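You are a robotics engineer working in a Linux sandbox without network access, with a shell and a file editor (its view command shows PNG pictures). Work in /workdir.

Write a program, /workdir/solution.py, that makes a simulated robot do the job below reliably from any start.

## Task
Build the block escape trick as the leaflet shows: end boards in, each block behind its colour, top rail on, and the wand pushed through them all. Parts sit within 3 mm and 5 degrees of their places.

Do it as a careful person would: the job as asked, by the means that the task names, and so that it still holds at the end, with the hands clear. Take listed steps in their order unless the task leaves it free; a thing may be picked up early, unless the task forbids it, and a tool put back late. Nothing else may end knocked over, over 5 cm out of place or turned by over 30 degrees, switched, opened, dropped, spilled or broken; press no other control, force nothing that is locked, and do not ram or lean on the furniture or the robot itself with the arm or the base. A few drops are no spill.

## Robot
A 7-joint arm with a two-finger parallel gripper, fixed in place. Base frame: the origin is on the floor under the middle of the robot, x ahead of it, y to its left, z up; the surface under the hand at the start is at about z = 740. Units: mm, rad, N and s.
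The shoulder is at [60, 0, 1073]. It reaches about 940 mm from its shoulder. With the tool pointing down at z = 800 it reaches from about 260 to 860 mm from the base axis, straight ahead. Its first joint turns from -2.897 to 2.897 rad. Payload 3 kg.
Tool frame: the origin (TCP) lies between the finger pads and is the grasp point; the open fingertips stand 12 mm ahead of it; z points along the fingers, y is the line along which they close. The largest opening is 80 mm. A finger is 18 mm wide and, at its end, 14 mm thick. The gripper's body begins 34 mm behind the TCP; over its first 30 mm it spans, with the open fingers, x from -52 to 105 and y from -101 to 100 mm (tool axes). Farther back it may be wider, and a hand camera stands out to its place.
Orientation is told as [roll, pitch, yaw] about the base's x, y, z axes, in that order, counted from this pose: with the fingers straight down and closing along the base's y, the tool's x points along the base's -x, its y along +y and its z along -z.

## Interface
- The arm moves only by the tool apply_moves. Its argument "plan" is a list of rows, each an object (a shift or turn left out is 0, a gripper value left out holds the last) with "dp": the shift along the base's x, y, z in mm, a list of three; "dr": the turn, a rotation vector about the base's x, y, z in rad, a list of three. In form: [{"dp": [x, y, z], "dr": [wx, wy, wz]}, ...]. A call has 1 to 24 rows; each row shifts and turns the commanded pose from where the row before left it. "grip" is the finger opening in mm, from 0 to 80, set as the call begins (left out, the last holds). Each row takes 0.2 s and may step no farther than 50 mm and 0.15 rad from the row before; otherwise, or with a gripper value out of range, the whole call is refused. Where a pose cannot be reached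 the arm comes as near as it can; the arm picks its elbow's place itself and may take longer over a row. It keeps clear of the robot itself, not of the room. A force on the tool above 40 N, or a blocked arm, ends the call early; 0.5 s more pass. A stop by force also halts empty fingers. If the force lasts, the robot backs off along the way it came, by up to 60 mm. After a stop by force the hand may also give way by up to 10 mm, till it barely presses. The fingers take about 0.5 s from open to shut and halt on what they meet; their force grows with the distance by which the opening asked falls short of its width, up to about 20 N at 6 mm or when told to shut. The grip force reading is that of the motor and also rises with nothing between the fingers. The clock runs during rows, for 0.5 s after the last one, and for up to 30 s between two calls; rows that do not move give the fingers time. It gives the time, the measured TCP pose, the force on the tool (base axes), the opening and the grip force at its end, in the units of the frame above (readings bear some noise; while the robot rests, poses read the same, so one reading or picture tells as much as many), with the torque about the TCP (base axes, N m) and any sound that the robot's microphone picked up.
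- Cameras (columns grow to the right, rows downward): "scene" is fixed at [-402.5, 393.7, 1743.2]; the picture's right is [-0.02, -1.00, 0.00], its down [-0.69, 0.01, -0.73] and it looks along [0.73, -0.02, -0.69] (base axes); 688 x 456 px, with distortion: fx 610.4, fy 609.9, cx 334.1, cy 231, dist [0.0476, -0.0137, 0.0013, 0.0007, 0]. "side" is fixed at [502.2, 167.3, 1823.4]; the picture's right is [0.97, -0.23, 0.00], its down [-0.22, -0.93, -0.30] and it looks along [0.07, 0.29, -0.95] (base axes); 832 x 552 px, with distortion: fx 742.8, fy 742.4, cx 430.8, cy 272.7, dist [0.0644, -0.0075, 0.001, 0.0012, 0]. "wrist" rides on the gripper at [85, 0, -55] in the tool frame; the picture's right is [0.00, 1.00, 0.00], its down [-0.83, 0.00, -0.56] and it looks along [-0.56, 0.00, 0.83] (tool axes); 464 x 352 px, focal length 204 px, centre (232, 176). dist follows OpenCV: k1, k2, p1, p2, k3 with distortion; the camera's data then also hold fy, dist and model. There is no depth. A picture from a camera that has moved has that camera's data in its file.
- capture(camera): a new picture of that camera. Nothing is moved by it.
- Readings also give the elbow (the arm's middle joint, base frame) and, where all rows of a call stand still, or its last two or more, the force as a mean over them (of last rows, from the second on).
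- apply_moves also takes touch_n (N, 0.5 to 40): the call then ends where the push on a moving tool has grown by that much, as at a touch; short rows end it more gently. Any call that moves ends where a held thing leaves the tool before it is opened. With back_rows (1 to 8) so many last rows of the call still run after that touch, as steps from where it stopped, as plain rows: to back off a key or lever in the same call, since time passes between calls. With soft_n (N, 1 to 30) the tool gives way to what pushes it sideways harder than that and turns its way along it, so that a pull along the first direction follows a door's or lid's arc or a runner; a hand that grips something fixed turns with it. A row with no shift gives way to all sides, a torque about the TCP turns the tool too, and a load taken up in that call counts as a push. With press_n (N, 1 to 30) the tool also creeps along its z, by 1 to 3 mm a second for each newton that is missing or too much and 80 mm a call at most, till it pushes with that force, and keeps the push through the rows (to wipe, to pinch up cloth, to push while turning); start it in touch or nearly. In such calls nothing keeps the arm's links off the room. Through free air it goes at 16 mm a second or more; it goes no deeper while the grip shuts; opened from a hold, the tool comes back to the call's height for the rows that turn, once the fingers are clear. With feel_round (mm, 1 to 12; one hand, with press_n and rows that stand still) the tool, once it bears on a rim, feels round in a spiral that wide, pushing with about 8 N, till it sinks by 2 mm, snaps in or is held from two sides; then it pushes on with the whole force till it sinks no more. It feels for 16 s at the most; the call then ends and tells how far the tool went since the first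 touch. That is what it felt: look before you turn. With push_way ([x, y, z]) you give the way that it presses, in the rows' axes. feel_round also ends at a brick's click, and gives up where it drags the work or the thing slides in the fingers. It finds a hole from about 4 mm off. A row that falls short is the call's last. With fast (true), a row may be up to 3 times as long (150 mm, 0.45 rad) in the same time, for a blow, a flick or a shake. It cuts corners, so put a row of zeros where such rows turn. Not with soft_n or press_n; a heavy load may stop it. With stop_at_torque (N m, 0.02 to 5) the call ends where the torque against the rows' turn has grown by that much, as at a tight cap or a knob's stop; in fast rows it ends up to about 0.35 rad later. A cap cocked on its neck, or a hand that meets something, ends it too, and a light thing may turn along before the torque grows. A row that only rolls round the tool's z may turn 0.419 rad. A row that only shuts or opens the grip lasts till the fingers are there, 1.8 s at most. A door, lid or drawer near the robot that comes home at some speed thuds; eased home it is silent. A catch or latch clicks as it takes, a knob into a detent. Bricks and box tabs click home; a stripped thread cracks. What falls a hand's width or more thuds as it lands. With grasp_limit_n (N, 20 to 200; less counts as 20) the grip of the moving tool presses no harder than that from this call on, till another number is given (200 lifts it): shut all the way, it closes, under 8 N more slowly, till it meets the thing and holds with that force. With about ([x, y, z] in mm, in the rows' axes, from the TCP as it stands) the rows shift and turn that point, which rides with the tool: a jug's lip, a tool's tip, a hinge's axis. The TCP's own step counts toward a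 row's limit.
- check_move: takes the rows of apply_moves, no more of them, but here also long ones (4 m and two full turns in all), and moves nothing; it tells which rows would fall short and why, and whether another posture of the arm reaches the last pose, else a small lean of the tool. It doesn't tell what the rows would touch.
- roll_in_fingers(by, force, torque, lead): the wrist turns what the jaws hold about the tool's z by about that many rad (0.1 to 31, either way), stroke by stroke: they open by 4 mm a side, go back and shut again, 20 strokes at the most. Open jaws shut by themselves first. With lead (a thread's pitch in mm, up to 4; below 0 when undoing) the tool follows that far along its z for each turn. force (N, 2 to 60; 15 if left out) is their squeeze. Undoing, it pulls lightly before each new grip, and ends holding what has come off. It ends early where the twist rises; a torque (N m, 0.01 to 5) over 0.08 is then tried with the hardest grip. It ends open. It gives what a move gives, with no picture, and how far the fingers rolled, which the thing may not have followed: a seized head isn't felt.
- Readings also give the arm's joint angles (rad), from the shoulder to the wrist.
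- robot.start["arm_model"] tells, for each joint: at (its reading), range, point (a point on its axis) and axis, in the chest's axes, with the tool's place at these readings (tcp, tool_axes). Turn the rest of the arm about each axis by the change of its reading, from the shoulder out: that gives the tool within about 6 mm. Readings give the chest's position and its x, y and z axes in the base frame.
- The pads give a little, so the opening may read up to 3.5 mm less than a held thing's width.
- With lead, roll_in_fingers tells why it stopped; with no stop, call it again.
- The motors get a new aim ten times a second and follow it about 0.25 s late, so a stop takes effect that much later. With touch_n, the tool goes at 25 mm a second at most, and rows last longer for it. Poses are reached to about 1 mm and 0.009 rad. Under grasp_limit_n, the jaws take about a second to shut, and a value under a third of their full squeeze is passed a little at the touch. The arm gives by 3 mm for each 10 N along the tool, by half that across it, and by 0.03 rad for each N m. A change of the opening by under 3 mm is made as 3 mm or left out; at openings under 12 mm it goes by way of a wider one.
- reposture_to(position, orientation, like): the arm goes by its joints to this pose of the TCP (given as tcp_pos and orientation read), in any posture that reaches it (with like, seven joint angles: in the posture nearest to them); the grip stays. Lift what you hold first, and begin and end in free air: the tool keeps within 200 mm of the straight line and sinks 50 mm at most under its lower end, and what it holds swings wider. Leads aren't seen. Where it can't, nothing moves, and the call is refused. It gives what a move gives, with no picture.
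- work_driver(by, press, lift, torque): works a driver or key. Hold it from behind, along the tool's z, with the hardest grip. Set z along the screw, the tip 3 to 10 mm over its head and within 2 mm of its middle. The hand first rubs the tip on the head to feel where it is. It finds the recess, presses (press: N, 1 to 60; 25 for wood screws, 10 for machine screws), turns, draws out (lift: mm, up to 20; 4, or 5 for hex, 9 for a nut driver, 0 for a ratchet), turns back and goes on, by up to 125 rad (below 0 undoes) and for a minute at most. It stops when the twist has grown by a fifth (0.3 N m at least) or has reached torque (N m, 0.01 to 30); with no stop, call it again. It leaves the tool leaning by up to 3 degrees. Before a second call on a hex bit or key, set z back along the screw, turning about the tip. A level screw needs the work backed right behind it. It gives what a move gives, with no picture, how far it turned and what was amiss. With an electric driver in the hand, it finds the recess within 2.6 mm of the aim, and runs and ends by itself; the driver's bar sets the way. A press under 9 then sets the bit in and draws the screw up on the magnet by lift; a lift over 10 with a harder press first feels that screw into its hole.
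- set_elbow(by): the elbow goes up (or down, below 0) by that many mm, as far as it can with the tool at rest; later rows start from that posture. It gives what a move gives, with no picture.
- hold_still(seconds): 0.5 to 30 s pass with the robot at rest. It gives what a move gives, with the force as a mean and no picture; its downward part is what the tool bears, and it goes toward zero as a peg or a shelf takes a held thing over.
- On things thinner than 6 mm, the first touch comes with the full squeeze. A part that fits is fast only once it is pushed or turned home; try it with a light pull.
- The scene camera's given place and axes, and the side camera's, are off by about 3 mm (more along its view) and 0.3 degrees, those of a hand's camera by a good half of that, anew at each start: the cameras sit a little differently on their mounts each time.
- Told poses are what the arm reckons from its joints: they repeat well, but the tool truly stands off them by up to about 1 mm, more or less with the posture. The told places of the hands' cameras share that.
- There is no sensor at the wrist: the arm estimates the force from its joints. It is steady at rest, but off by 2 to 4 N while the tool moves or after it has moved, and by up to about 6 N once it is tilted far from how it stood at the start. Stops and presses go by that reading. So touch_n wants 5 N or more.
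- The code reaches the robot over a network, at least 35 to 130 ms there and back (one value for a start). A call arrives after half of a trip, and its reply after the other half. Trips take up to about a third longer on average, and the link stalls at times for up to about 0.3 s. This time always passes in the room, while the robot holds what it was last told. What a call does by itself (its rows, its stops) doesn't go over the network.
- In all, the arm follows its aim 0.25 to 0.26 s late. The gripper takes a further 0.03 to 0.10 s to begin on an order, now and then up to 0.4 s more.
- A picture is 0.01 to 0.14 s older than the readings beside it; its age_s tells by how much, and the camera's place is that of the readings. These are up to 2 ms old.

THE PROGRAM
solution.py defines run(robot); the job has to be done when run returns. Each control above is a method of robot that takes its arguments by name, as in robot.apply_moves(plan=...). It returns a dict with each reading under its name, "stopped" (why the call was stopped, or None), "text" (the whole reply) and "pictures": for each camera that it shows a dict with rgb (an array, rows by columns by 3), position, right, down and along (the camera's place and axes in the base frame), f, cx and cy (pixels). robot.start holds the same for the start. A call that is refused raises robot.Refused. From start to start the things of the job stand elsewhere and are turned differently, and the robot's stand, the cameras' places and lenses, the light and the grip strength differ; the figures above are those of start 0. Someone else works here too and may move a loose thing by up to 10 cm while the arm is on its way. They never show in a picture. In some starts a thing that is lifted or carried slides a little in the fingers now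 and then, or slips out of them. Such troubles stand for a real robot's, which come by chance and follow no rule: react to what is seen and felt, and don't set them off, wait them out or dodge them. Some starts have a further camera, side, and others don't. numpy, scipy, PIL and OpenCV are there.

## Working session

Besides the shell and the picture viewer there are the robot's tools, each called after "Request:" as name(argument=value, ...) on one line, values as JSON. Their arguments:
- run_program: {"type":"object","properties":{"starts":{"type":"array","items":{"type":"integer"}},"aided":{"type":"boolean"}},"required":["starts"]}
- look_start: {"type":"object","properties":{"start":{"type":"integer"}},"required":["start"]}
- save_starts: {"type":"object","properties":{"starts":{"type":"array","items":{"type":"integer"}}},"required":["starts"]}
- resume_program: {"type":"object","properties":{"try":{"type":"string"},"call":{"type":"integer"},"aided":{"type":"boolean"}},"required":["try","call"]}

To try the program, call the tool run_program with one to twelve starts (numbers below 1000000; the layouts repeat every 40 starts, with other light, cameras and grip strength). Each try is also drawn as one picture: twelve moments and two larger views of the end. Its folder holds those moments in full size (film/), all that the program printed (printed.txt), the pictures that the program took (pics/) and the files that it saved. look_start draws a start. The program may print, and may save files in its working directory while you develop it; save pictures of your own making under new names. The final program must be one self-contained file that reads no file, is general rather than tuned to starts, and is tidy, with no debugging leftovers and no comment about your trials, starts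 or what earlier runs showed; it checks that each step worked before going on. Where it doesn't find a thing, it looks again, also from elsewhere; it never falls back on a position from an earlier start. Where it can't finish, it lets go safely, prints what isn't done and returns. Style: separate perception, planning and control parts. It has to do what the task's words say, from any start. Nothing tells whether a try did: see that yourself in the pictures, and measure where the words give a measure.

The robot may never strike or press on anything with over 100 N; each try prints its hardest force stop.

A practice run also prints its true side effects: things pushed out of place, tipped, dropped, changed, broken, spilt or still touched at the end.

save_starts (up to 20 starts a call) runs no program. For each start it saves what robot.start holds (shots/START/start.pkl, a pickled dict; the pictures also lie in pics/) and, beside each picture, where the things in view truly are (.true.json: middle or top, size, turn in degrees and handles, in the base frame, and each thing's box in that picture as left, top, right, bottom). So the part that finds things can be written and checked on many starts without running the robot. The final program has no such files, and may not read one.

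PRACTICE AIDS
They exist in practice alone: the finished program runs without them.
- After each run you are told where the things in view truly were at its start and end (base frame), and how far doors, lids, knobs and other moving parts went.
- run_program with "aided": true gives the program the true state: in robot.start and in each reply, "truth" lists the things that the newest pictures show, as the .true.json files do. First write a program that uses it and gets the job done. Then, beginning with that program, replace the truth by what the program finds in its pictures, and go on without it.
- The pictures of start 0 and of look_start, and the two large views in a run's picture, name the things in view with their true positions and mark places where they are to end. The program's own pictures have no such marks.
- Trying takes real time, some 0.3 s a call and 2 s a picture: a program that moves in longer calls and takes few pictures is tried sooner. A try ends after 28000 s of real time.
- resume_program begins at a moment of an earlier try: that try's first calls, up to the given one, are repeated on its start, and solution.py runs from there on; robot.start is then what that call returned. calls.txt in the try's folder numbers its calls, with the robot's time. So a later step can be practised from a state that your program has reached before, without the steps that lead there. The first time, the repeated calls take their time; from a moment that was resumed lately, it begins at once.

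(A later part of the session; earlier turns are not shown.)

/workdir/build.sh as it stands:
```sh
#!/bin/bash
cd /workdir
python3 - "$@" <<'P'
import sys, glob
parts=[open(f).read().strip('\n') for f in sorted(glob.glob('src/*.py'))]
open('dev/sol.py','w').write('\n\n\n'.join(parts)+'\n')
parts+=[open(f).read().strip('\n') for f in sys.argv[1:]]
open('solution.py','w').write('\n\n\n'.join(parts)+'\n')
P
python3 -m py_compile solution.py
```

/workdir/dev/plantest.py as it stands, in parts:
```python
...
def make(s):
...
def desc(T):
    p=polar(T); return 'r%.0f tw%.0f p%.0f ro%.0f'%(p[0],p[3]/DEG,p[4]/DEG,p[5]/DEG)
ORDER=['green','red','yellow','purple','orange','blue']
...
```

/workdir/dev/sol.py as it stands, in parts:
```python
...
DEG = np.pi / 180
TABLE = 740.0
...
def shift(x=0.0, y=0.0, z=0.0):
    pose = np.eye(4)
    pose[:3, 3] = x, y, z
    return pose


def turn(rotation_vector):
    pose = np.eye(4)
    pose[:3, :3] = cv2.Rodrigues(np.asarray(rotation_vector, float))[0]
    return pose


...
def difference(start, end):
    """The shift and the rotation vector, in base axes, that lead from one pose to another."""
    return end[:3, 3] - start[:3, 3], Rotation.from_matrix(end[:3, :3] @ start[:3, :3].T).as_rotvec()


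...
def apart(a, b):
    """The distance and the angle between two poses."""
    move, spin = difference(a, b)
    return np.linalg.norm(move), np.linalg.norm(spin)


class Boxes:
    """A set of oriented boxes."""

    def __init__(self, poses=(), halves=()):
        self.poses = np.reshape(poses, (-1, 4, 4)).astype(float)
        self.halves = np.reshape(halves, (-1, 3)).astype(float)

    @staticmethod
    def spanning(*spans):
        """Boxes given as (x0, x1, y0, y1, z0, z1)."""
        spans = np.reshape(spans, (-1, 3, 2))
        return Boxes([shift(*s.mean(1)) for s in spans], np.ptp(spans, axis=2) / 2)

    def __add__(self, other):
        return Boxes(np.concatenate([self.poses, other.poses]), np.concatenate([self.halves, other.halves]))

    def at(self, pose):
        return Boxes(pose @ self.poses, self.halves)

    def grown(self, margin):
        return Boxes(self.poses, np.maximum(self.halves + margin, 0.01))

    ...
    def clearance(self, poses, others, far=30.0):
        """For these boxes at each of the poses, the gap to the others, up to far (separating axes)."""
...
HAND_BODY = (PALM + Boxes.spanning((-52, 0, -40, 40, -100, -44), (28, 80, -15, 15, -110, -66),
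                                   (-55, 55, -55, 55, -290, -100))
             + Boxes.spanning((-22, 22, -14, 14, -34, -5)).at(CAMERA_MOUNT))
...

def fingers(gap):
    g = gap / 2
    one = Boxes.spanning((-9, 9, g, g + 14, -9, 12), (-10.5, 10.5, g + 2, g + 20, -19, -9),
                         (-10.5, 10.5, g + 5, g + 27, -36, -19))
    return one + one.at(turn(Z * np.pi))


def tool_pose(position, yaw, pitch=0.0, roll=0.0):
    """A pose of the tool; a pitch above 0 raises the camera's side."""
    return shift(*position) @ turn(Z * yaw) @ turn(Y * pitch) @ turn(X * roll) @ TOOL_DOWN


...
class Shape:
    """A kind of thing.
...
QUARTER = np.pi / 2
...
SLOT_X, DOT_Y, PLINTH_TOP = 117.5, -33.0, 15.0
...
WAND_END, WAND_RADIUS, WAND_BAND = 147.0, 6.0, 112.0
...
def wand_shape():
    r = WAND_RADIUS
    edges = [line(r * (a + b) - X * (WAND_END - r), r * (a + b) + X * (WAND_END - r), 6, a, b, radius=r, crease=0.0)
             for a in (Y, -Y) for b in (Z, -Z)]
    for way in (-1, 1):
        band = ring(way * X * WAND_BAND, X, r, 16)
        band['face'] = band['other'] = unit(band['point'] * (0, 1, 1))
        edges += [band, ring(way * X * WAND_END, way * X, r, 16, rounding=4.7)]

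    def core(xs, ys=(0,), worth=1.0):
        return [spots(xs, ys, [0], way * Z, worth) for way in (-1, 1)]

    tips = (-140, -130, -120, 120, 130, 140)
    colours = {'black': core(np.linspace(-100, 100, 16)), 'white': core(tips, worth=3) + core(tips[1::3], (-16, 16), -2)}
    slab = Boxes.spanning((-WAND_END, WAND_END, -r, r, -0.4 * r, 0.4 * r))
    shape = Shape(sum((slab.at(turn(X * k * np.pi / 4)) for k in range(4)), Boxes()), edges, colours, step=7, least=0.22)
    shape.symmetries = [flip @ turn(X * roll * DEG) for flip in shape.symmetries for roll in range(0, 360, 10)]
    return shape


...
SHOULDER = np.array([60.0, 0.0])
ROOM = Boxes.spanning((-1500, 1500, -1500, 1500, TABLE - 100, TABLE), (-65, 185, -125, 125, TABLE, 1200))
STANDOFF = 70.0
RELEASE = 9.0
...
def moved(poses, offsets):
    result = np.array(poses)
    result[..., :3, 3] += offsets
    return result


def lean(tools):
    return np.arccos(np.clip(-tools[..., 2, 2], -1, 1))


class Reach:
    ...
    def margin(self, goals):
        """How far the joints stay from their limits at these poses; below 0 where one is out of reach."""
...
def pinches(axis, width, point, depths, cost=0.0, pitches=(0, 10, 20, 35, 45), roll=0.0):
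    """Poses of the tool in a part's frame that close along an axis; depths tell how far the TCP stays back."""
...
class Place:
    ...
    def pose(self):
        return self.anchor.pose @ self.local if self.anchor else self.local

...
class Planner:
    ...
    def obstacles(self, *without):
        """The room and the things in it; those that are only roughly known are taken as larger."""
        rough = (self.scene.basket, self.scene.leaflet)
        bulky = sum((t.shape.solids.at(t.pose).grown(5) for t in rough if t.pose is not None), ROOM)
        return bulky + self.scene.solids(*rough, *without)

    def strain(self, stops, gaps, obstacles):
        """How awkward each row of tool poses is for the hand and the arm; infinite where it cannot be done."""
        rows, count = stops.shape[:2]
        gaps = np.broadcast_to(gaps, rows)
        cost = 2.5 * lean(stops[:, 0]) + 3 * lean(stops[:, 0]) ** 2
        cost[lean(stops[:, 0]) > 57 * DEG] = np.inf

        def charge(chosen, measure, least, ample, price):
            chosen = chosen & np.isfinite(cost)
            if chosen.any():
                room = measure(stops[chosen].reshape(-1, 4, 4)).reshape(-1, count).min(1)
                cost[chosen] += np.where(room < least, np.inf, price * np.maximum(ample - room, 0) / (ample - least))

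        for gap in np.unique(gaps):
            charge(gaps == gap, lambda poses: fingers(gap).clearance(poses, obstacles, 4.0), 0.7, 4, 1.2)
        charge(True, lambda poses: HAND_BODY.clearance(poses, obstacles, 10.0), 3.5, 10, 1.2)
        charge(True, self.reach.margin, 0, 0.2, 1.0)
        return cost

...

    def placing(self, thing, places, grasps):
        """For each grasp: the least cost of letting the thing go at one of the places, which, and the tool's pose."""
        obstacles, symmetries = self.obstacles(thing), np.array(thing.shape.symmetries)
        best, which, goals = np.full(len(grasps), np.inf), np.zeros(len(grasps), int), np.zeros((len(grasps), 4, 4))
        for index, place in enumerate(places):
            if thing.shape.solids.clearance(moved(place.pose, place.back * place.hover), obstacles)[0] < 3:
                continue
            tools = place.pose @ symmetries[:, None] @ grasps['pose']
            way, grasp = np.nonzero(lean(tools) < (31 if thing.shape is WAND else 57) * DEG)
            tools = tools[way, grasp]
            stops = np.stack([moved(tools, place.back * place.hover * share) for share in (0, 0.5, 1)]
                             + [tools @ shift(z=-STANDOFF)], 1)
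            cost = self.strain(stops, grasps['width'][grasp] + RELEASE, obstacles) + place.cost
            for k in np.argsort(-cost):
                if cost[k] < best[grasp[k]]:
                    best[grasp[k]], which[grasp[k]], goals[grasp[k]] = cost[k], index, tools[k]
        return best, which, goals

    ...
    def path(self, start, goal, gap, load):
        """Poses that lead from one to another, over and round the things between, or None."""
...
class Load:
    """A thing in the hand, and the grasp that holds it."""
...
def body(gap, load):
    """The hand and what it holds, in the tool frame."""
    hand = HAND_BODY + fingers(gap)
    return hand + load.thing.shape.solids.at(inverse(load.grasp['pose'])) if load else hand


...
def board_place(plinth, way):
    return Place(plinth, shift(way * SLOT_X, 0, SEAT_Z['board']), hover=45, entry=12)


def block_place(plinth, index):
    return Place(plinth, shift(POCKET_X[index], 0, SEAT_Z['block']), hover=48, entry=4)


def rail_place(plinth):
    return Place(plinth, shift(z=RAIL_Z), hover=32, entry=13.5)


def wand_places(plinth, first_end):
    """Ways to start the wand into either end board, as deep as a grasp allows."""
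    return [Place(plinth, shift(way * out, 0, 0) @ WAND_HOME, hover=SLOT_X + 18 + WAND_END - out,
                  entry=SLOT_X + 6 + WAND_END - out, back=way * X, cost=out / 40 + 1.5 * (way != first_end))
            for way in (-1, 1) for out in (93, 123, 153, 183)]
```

View /workdir/v/m.png

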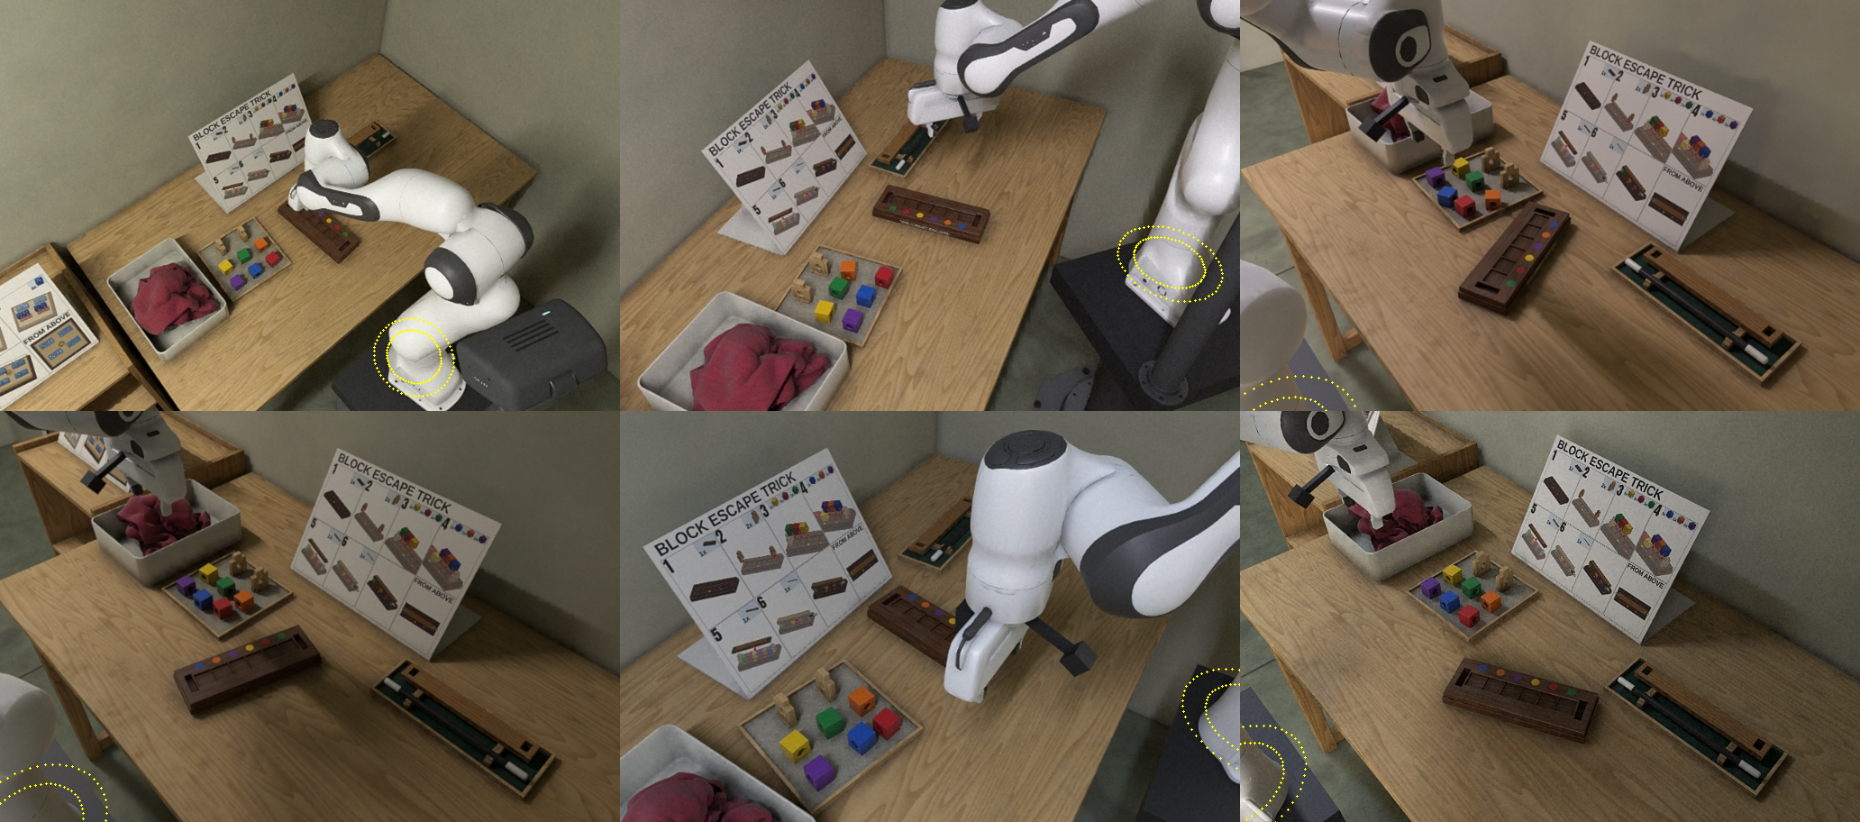

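```bash
cd /workdir && python3 - <<'E'
s=open('src/10_geometry.py').read()
s=s.replace('''    def __add__(self, other):''','''    @staticmethod
    def rod(x0, x1, radius):
        """A round bar along x, as an octagon."""
        slab = Boxes.spanning((x0, x1, -radius, radius, -0.4 * radius, 0.4 * radius))
        return sum((slab.at(turn(X * k * np.pi / 4)) for k in range(4)), Boxes())

    def __add__(self, other):''')
open('src/10_geometry.py','w').write(s)
s=open('src/15_shapes.py').read()
s=s.replace("""    slab = Boxes.spanning((-WAND_END, WAND_END, -r, r, -0.4 * r, 0.4 * r))
    shape = Shape(sum((slab.at(turn(X * k * np.pi / 4)) for k in range(4)), Boxes()), edges, colours, step=7, least=0.22)
""","""    shape = Shape(Boxes.rod(-WAND_END, WAND_END, r), edges, colours, step=7, least=0.22)
""")
open('src/15_shapes.py','w').write(s)
s=open('src/30_planning.py').read()
s=s.replace("""ROOM = Boxes.spanning((-1500, 1500, -1500, 1500, TABLE - 100, TABLE), (-65, 185, -125, 125, TABLE, 1200))""",
"""COLUMN = (Boxes.rod(TABLE, 930, 82) + Boxes.rod(930, 1250, 135)).at(shift(*SHOULDER) @ turn(-Y * QUARTER))
ROOM = COLUMN + Boxes.spanning((-1500, 1500, -1500, 1500, TABLE - 100, TABLE), (-400, 60, -100, 100, TABLE, 1250))""")
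s=s.replace("hover=SLOT_X + 18 + WAND_END - out","hover=SLOT_X + 28 + WAND_END - out")
open('src/30_planning.py','w').write(s)
E
./build.sh; cat > dev/t1.py <<'E'
from plantest import *
import sol
for s in (20,0,22):
    sc,pl,hand=make(s)
    t=sc.rail
    G=np.concatenate([pinches(Y,38+0.15*abs(roll),x*X,{6.5:0,8:0},0,(0,10,20,30),roll) for x in(0,-15,15,-30,30,-45,45,-55,55,-66,66,-106,106,-120,120) for roll in (0,5,-5,8,-8,10,-10,12,-12,15,-15)])
    G=G[lean(t.pose@G['pose'])<57*DEG]
    tools=t.pose@G['pose']
    m=pl.reach.margin(tools)
    ob=pl.obstacles(t)
    c=HAND_BODY.clearance(tools,ob)
    k=np.nonzero((m>0))[0]
    f=np.array([fingers(G[i]['width']+6).clearance(tools[i],ob)[0] for i in k])
    print(s)
    for j in np.argsort(-np.minimum(f,c[k]))[:24:2]: i=k[j]; print(G[i]['pose'][:3,3].round(),desc(tools[i]),m[i].round(2),c[i].round(1),f[j].round(1))
E
cd dev && python3 t1.py; python3 plantest.py 14 23 28 | grep wand
```

```text
20
[-120.   -2.    8.] r807 tw-81 p-0 ro12 0.33 1.6 1.9
[-106.   -2.    8.] r810 tw-80 p-0 ro12 0.31 1.6 1.9
[-66.  -2.   8.] r818 tw103 p0 ro-12 0.22 1.4 1.9
[-45.  -2.   8.] r823 tw104 p0 ro-12 0.15 1.4 1.9
[-15.  -2.   8.] r831 tw-74 p-0 ro12 0.01 1.4 1.9
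[-55.  -2.   8.] r820 tw104 p0 ro-12 0.18 1.4 1.9
[-30.  -2.   8.] r826 tw-75 p-0 ro12 0.09 1.4 1.9
[14. -2.  8.] r839 tw108 p10 ro-12 0.0 11.2 0.9
[-120.   -1.    6.] r808 tw99 p0 ro-12 0.32 0.7 1.5
[-106.   -1.    6.] r810 tw100 p0 ro-12 0.3 0.6 1.5
[-66.  -1.   6.] r818 tw-77 p-0 ro12 0.21 0.5 1.5
[-45.  -1.   6.] r823 tw-76 p-0 ro12 0.14 0.5 1.5
0
[-120.   -2.    8.] r830 tw106 p0 ro-12 0.03 4.0 2.6
[-120.   -1.    6.] r830 tw-74 p-0 ro12 0.02 3.1 2.0
[-121.   -2.    8.] r829 tw106 p10 ro-12 0.15 2.0 1.4
[-107.   -2.    8.] r833 tw107 p10 ro-12 0.1 1.8 1.4
[-106.   -2.    8.] r833 tw107 p0 ro-15 0.1 9.1 0.7
[-120.   -2.    8.] r829 tw106 p0 ro-15 0.16 9.2 0.7
[-121.   -1.    6.] r830 tw106 p10 ro-12 0.14 1.0 0.6
[-121.   -1.    6.] r830 tw-74 p-10 ro12 0.15 1.0 0.6
[-120.   -2.    6.] r830 tw106 p0 ro-15 0.15 8.2 -0.1
[-120.   -2.    6.] r830 tw-74 p-0 ro15 0.16 8.2 -0.1
[-121.   -2.    8.] r829 tw106 p10 ro-15 0.25 7.1 -0.7
[-107.   -2.    8.] r833 tw107 p10 ro-15 0.21 7.0 -0.7
22
[-121.   -2.    8.] r838 tw105 p10 ro-12 0.0 18.6 1.0
[-120.   -2.    8.] r838 tw-75 p-0 ro15 0.02 18.2 0.2
[-109.   -2.    7.] r842 tw-74 p-20 ro12 0.03 14.7 -0.5
[-123.   -2.    7.] r838 tw105 p20 ro-12 0.08 2.4 -0.5
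[-120.   -2.    6.] r839 tw-75 p-0 ro15 0.01 18.2 -0.5
[-107.   -2.    8.] r842 tw-74 p-10 ro15 0.09 19.2 -1.1
[-121.   -2.    8.] r838 tw-75 p-10 ro15 0.14 19.5 -1.1
[-108.   -1.    6.] r842 tw106 p20 ro-12 0.02 14.6 -1.3
[-122.   -1.    6.] r838 tw-75 p-20 ro12 0.07 2.4 -1.3
[-121.   -2.    6.] r838 tw105 p10 ro-15 0.13 18.8 -1.9
[-107.   -2.    6.] r842 tw-74 p-10 ro15 0.07 18.1 -1.9
[-110.   -2.    7.] r841 tw-74 p-30 ro12 0.06 -1.1 -2.1
  wand           w12 gap26 at[-0.  1.  4.] pick r743 tw122 p0 ro10 place r336 tw202 p0 ro10 paths 13 16 t=1.7
  wand           w12 gap26 at[30.  1.  4.] pick r736 tw108 p0 ro10 place r368 tw-2 p0 ro10 paths 13 None t=2.0
  wand           w12 gap26 at[-0.  1.  4.] pick r661 tw107 p0 ro10 place r357 tw16 p0 ro-10 paths 16 None t=1.9
```

```bash
cd /workdir && python3 - <<'E'
s=open('src/10_geometry.py').read()
a=s.index('def fingers(gap):'); b=s.index('def tool_pose')
s=s[:a]+'''def fingers(gap, wider=0.0):
    """The fingers at an opening, or all the room that they take between it and a wider one."""
    g, h = gap / 2, (gap + wider) / 2
    one = Boxes.spanning((-9, 9, g, h + 14, -9, 12), (-10.5, 10.5, g + 2, h + 20, -19, -9),
                         (-10.5, 10.5, g + 5, h + 27, -36, -19))
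    return one + one.at(turn(Z * np.pi))


'''+s[b:]
open('src/10_geometry.py','w').write(s)
s=open('src/30_planning.py').read()
a=s.index('    def strain('); b=s.index('    def placing(')
s=s[:a]+'''    def strain(self, stops, widths, wider, obstacles):
        """How awkward each row of tool poses is for the hand and the arm; infinite where it cannot be done."""
        count = stops.shape[1]
        cost = 2.5 * lean(stops[:, 0]) + 3 * lean(stops[:, 0]) ** 2

        def charge(chosen, measure, least, ample, price):
            chosen = chosen & np.isfinite(cost)
            if chosen.any():
                room = measure(stops[chosen].reshape(-1, 4, 4)).reshape(-1, count).min(1)
                lack = np.maximum(ample - room, 0) / (ample - least)
                cost[chosen] += np.where(room < least, np.inf, price * (lack + 2 * lack ** 4))

        for width in np.unique(widths):
            charge(widths == width, lambda poses: fingers(width, wider).clearance(poses, obstacles, 4.0), 0, 4, 1.2)
        charge(True, lambda poses: HAND_BODY.clearance(poses, obstacles, 10.0), 1, 10, 1.2)
        charge(True, self.reach.margin, 0, 0.15, 0.6)
        return cost

    def picking(self, thing, pose, grasps):
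        """The cost of each grasp on a thing that lies at a pose, and the best opening for it."""
        tools = pose @ grasps['pose']
        stops = np.stack([tools @ shift(z=-back) for back in (0, 25, STANDOFF)] + [moved(tools, 45 * Z)], 1)
        obstacles, wider = self.obstacles(thing), np.array([14, 9, 6])
        costs = np.array([self.strain(stops, grasps['width'], w, obstacles) + extra for w, extra in zip(wider, (0, 0.3, 0.8))])
        return costs.min(0) + grasps['cost'], grasps['width'] + wider[costs.argmin(0)]

'''+s[b:]
s=s.replace("cost = self.strain(stops, grasps['width'][grasp] + RELEASE, obstacles) + place.cost","cost = self.strain(stops, grasps['width'][grasp], RELEASE, obstacles) + place.cost")
open('src/30_planning.py','w').write(s)
E
./build.sh; cat > dev/t1.py <<'E'
from plantest import *
import sol
for s in (23,28):
    sc,pl,hand=make(s)
    for k,t in enumerate(sc.boards): t.pose=board_place(sc.plinth,2*k-1).pose
    for c,t in sc.blocks.items(): t.pose=block_place(sc.plinth,ORDER.index(c)).pose
    sc.rail.pose=rail_place(sc.plinth).pose
    t=sc.wand; places=wand_places(sc.plinth,1)
    grasp,gap=pl.grasp(t,places,hand); tool=t.pose@grasp['pose']
    place,goal=pl.place(t,grasp,places); load=Load(t,grasp)
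    H=moved(goal,place.back*place.hover)
    print(place.local[:3,3],desc(H),pl.reach.margin(H[None]))
    ob=pl.obstacles(t); b=body(12,load)
    for dz in (0,20,40,60,80,120,160): print(dz,b.clearance(moved(H,Z*dz),ob),pl.reach.margin(moved(H,Z*dz)[None]))
    print(pl.path(moved(tool,45*Z),H,12,load))
E
cd dev && python3 t1.py
```

```text
[153.   0.  27.] r259 tw-2 p0 ro10 [0.07]
0 [5.54] [0.07]
20 [11.5] [-0.]
40 [11.5] [-0.06]
60 [8.27] [-0.1]
80 [5.66] [-0.11]
120 [5.66] [-0.11]
160 [-18.46] [-0.07]
None
[-153.    0.   27.] r227 tw26 p-0 ro-10 [0.04]
0 [3.55] [0.04]
20 [3.55] [-0.04]
40 [3.55] [-0.15]
60 [-4.88] [-0.23]
80 [-22.25] [-0.26]
120 [-28.33] [-0.25]
160 [-28.33] [-0.21]
None
```

```bash
cd /workdir && cat > dev/t1.py <<'E'
from plantest import *
sc,pl,hand=make(23)
for z in (786,800,830,870,950):
    print(z,[(r,pl.reach.margin(tool_pose([60+r,0,z],0)[None])[0].round(2).item()) for r in (180,200,220,240,260,280,300)])
for tw,p,ro in((0,0,10),(0,0,-10),(0,10,0),(0,-10,0),(0,-20,0),(180,10,0),(180,20,0)):
    print(tw,p,ro,[(r,pl.reach.margin(tool_pose([60+r,0,820],tw*DEG,p*DEG,ro*DEG)[None])[0].round(2).item()) for r in (180,200,220,240,260,280,300)])
E
cd dev && python3 t1.py; grep -l "fall short" -r /workdir/runs/*/printed.txt; grep -h -i "short\|reach" /workdir/runs/00[1-7]*/printed.txt | cut -c1-220 | head -40
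```

```text
786 [(180, -0.32), (200, -0.27), (220, -0.23), (240, -0.19), (260, -0.15), (280, -0.12), (300, -0.08)]
800 [(180, -0.31), (200, -0.26), (220, -0.2), (240, -0.14), (260, -0.09), (280, -0.05), (300, -0.03)]
830 [(180, -0.37), (200, -0.3), (220, -0.24), (240, -0.17), (260, -0.11), (280, -0.05), (300, 0.01)]
870 [(180, -0.39), (200, -0.32), (220, -0.25), (240, -0.19), (260, -0.13), (280, -0.06), (300, -0.0)]
950 [(180, -0.28), (200, -0.23), (220, -0.17), (240, -0.12), (260, -0.07), (280, -0.01), (300, 0.05)]
0 0 10 [(180, -0.29), (200, -0.22), (220, -0.16), (240, -0.1), (260, -0.05), (280, 0.01), (300, 0.06)]
0 0 -10 [(180, -0.29), (200, -0.22), (220, -0.16), (240, -0.1), (260, -0.05), (280, 0.01), (300, 0.06)]
0 10 0 [(180, -0.25), (200, -0.18), (220, -0.12), (240, -0.06), (260, -0.0), (280, 0.06), (300, 0.12)]
0 -10 0 [(180, -0.42), (200, -0.36), (220, -0.34), (240, -0.32), (260, -0.29), (280, -0.27), (300, -0.24)]
0 -20 0 [(180, -1.06), (200, -0.93), (220, -0.83), (240, -0.76), (260, -0.7), (280, -0.64), (300, -0.6)]
180 10 0 [(180, -0.42), (200, -0.36), (220, -0.34), (240, -0.32), (260, -0.29), (280, -0.26), (300, -0.24)]
180 20 0 [(180, -1.06), (200, -0.92), (220, -0.83), (240, -0.75), (260, -0.69), (280, -0.64), (300, -0.6)]
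/workdir/runs/004_start5/printed.txt
would fall short: row 1 (row 1: the arm is stretched; short by 255.0 mm and 0.0 rad; no clear posture reaches the last pose from here)
{'stopped': None, 'text': 'would fall short: row 1 (row 1: the arm is stretched; short by 255.0 mm and 0.0 rad; no clear posture reaches the last pose from here)', 'would fall short': 'row 1 (row 1: the arm is stretched;
out of reach, approached as far as the arm can: row 9 (row 9: the arm is stretched; short by 26.0 mm and 0.0 rad)
```

```bash
cd /workdir && cat > dev/exp_near.py <<'E'
def run(robot):
    st={'aim':tool_pose(robot.start['tcp_pos'],*robot.start['orientation'][::-1])}
    def go(P,tag):
        d,w=difference(st['aim'],P); n=int(max(np.linalg.norm(d)/40,np.linalg.norm(w)/0.14))+1
        r=robot.apply_moves(plan=[{'dp':(d/n).tolist(),'dr':(w/n).tolist()}]*n); st['aim']=P
        M=tool_pose(r['tcp_pos'],*r['orientation'][::-1])
        if r['stopped'] or 'out of reach' in r['text']: st['aim']=M
        print(tag,np.round(apart(M,P),3),r['joint angles'],r['stopped'],[l[40:] for l in r['text'].split('\n') if 'reach' in l],r['clock'])
    go(tool_pose([400,0,900],0),'a')
    for z in (900,840,790):
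        for r in (330,290,260,230,200,330): go(tool_pose([60+r,0,z],0),(r,z))
    for r in (330,290,260,230,200,330): go(tool_pose([60+r,0,790],0,-15*DEG),(r,'p-15'))
    for r in (290,260,230,200,330): go(tool_pose([60+r,0,790],0,15*DEG),(r,'p15'))
E
./build.sh dev/exp_near.py
```

```text
(no output)
```

Request:
run_program(starts=[5], aided=true)

```text
start 5: the program ran to its end; ended at 35 s after 30 calls; force stops 0; side effects: none; picture: runs/009_start5/film.png
truly, at the start (base frame, mm): weighted plinth middle [539.0, 54.0, 755.0], turned 91.0 degrees; green block middle [629.0, 366.0, 762.0], turned 142.0 degrees; red block middle [571.0, 313.0, 762.0], turned -87.0 degrees; yellow block middle [641.0, 442.0, 762.0], turned -177.0 degrees; purple block middle [577.0, 445.0, 762.0], turned -93.0 degrees; orange block middle [635.0, 310.0, 762.0], turned -3.0 degrees; blue block middle [574.0, 379.0, 762.0], turned -3.0 degrees; end board middle [707.0, 413.0, 774.0], turned -93.0 degrees; end board middle [703.0, 333.0, 774.0], turned -93.0 degrees; top rail middle [745.0, -167.0, 762.0], turned -89.0 degrees; black wand middle [695.0, -168.0, 762.0], turned -89.0 degrees; wand tray middle [723.0, -167.0, 751.0], turned -89.0 degrees
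truly, at the end (base frame, mm): weighted plinth middle [539.0, 54.0, 755.0], turned 91.0 degrees; green block middle [629.0, 366.0, 762.0], turned 142.0 degrees; red block middle [571.0, 313.0, 762.0], turned -87.0 degrees; yellow block middle [641.0, 442.0, 762.0], turned -177.0 degrees; purple block middle [577.0, 445.0, 762.0], turned -93.0 degrees; orange block middle [635.0, 310.0, 762.0], turned -3.0 degrees; blue block middle [574.0, 379.0, 762.0], turned -3.0 degrees; end board middle [707.0, 413.0, 774.0], turned -93.0 degrees; end board middle [703.0, 333.0, 774.0], turned -93.0 degrees; top rail middle [745.0, -167.0, 762.0], turned -89.0 degrees; black wand middle [695.0, -168.0, 762.0], turned -89.0 degrees; wand tray middle [723.0, -167.0, 751.0], turned -89.0 degrees
58 0.003] [-1.272, -1.375, 1.648, 2.805, 1.576, 1.363, -0.929] None [] 10.6
(290, 840) [0.424 0.002] [-1.129, -1.365, 1.642, 2.93, 1.597, 1.354, -0.915] None [] 11.6
(260, 840) [0.374 0.   ] [-1.009, -1.354, 1.637, 3.023, 1.611, 1.347, -0.888] None [] 12.5
(230, 840) [2.5903e+01 2.0000e-03] [-0.998, -1.251, 1.614, 3.035, 1.578, 1.248, -0.885] None ['rm can: row 1 (row 1: joint 4 at its end (1 is at the shoulder); short by 26.0 mm and 0.0 rad)'] 13.4
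(200, 840) [5.6001e+01 2.0000e-03] [-0.998, -1.251, 1.614, 3.033, 1.578, 1.25, -0.885] None ['rm can: row 1 (row 1: joint 4 at its end (1 is at the shoulder); short by 28.0 mm and 0.0 rad)'] 14.2
(330, 840) [1.082 0.005] [-1.285, -1.265, 1.646, 2.803, 1.531, 1.262, -0.929] None [] 15.2
(330, 790) [0.927 0.002] [-1.356, -1.271, 1.827, 2.77, 1.696, 1.201, -0.969] None [] 16.2
(290, 790) [0.748 0.   ] [-1.236, -1.236, 1.836, 2.887, 1.742, 1.18, -0.97] None [] 17.2
(260, 790) [0.5 0. ] [-1.14, -1.196, 1.848, 2.972, 1.778, 1.154, -0.962] None [] 18.1
(230, 790) [0.86  0.005] [-1.216, -0.642, 1.815, 3.033, 1.67, 0.628, -1.038] None [] 19.6
(200, 790) [2.7602e+01 4.0000e-03] [-1.349, -0.401, 1.869, 3.032, 1.602, 0.386, -1.059] None ['rm can: row 1 (row 1: joint 4 at its end (1 is at the shoulder); short by 28.0 mm and 0.0 rad)'] 20.7
(330, 790) [0.911 0.007] [-1.627, -0.609, 1.967, 2.772, 1.388, 0.564, -0.942] None [] 22.0
(330, 'p-15') [0.539 0.005] [-1.611, -0.592, 2.032, 2.793, 2.009, 0.424, -1.442] None [] 23.0
(290, 'p-15') [1.095 0.003] [-1.501, -0.548, 1.984, 2.887, 2.121, 0.412, -1.517] None [] 24.0
(260, 'p-15') [0.671 0.002] [-1.401, -0.515, 1.948, 2.957, 2.213, 0.4, -1.569] None [] 24.8
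(230, 'p-15') [0.648 0.004] [-1.991, -0.18, 2.264, 2.906, 2.707, 0.143, -2.409] None [] 26.7
(200, 'p-15') [2.9802e+01 4.0000e-03] [-1.997, -0.178, 2.269, 2.906, 2.7, 0.141, -2.4] None ["rm can: row 1 (row 1: the arm would meet the robot's body; short by 30.0 mm and 0.0 rad)"] 27.6
(330, 'p-15') [1.049 0.004] [-2.194, -0.321, 2.499, 2.705, 2.185, 0.122, -1.82] None [] 28.8
(290, 'p15') [0.99  0.005] [-1.957, -0.25, 2.122, 2.85, 0.557, 0.487, -0.382] None [] 30.5
(260, 'p15') [0.447 0.007] [-1.845, -0.176, 2.009, 2.948, 0.496, 0.421, -0.332] None [] 31.4
(230, 'p15') [0.51  0.007] [-1.564, -0.147, 1.754, 3.033, 0.524, 0.384, -0.34] None [] 32.3
(200, 'p15') [0.374 0.008] [-1.236, -0.614, 1.744, 3.033, 1.269, 0.761, -0.794] None [] 33.3
(330, 'p15') [0.424 0.005] [-1.667, -0.756, 1.911, 2.66, 1.094, 0.894, -0.75] None [] 34.7
```

```bash
cd /workdir && head -9 runs/009_start5/printed.txt | cut -c1-200
```

```text
a [0.762 0.004] [-0.073, -0.29, 0.082, 2.911, 0.045, 0.517, -0.031] None [] 1.6
(330, 900) [1.1   0.003] [-0.068, -0.321, 0.079, 2.939, 0.051, 0.518, -0.037] None [] 2.4
(290, 900) [0.943 0.005] [-0.96, -0.977, 1.25, 2.964, 1.148, 1.038, -0.766] None [] 5.4
(260, 900) [0.583 0.004] [-0.939, -1.36, 1.342, 3.035, 1.321, 1.381, -0.834] None [] 6.6
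(230, 900) [2.6408e+01 2.0000e-03] [-0.984, -1.644, 1.424, 3.033, 1.435, 1.656, -0.876] None ['rm can: row 1 (row 1: joint 4 at its end (1 is at the shoulder); short by 26.0 mm and 0.0 rad)'] 7.7
(200, 900) [55.005  0.   ] [-0.991, -1.724, 1.445, 3.035, 1.463, 1.737, -0.885] None ['rm can: row 1 (row 1: joint 2, 4 at its end (1 is at the shoulder); short by 27.0 mm and 0.0 rad)'] 8.5
(330, 900) [0.911 0.007] [-1.236, -1.395, 1.436, 2.805, 1.382, 1.452, -0.901] None [] 9.5
(330, 840) [0.458 0.003] [-1.272, -1.375, 1.648, 2.805, 1.576, 1.363, -0.929] None [] 10.6
(290, 840) [0.424 0.002] [-1.129, -1.365, 1.642, 2.93, 1.597, 1.354, -0.915] None [] 11.6
```

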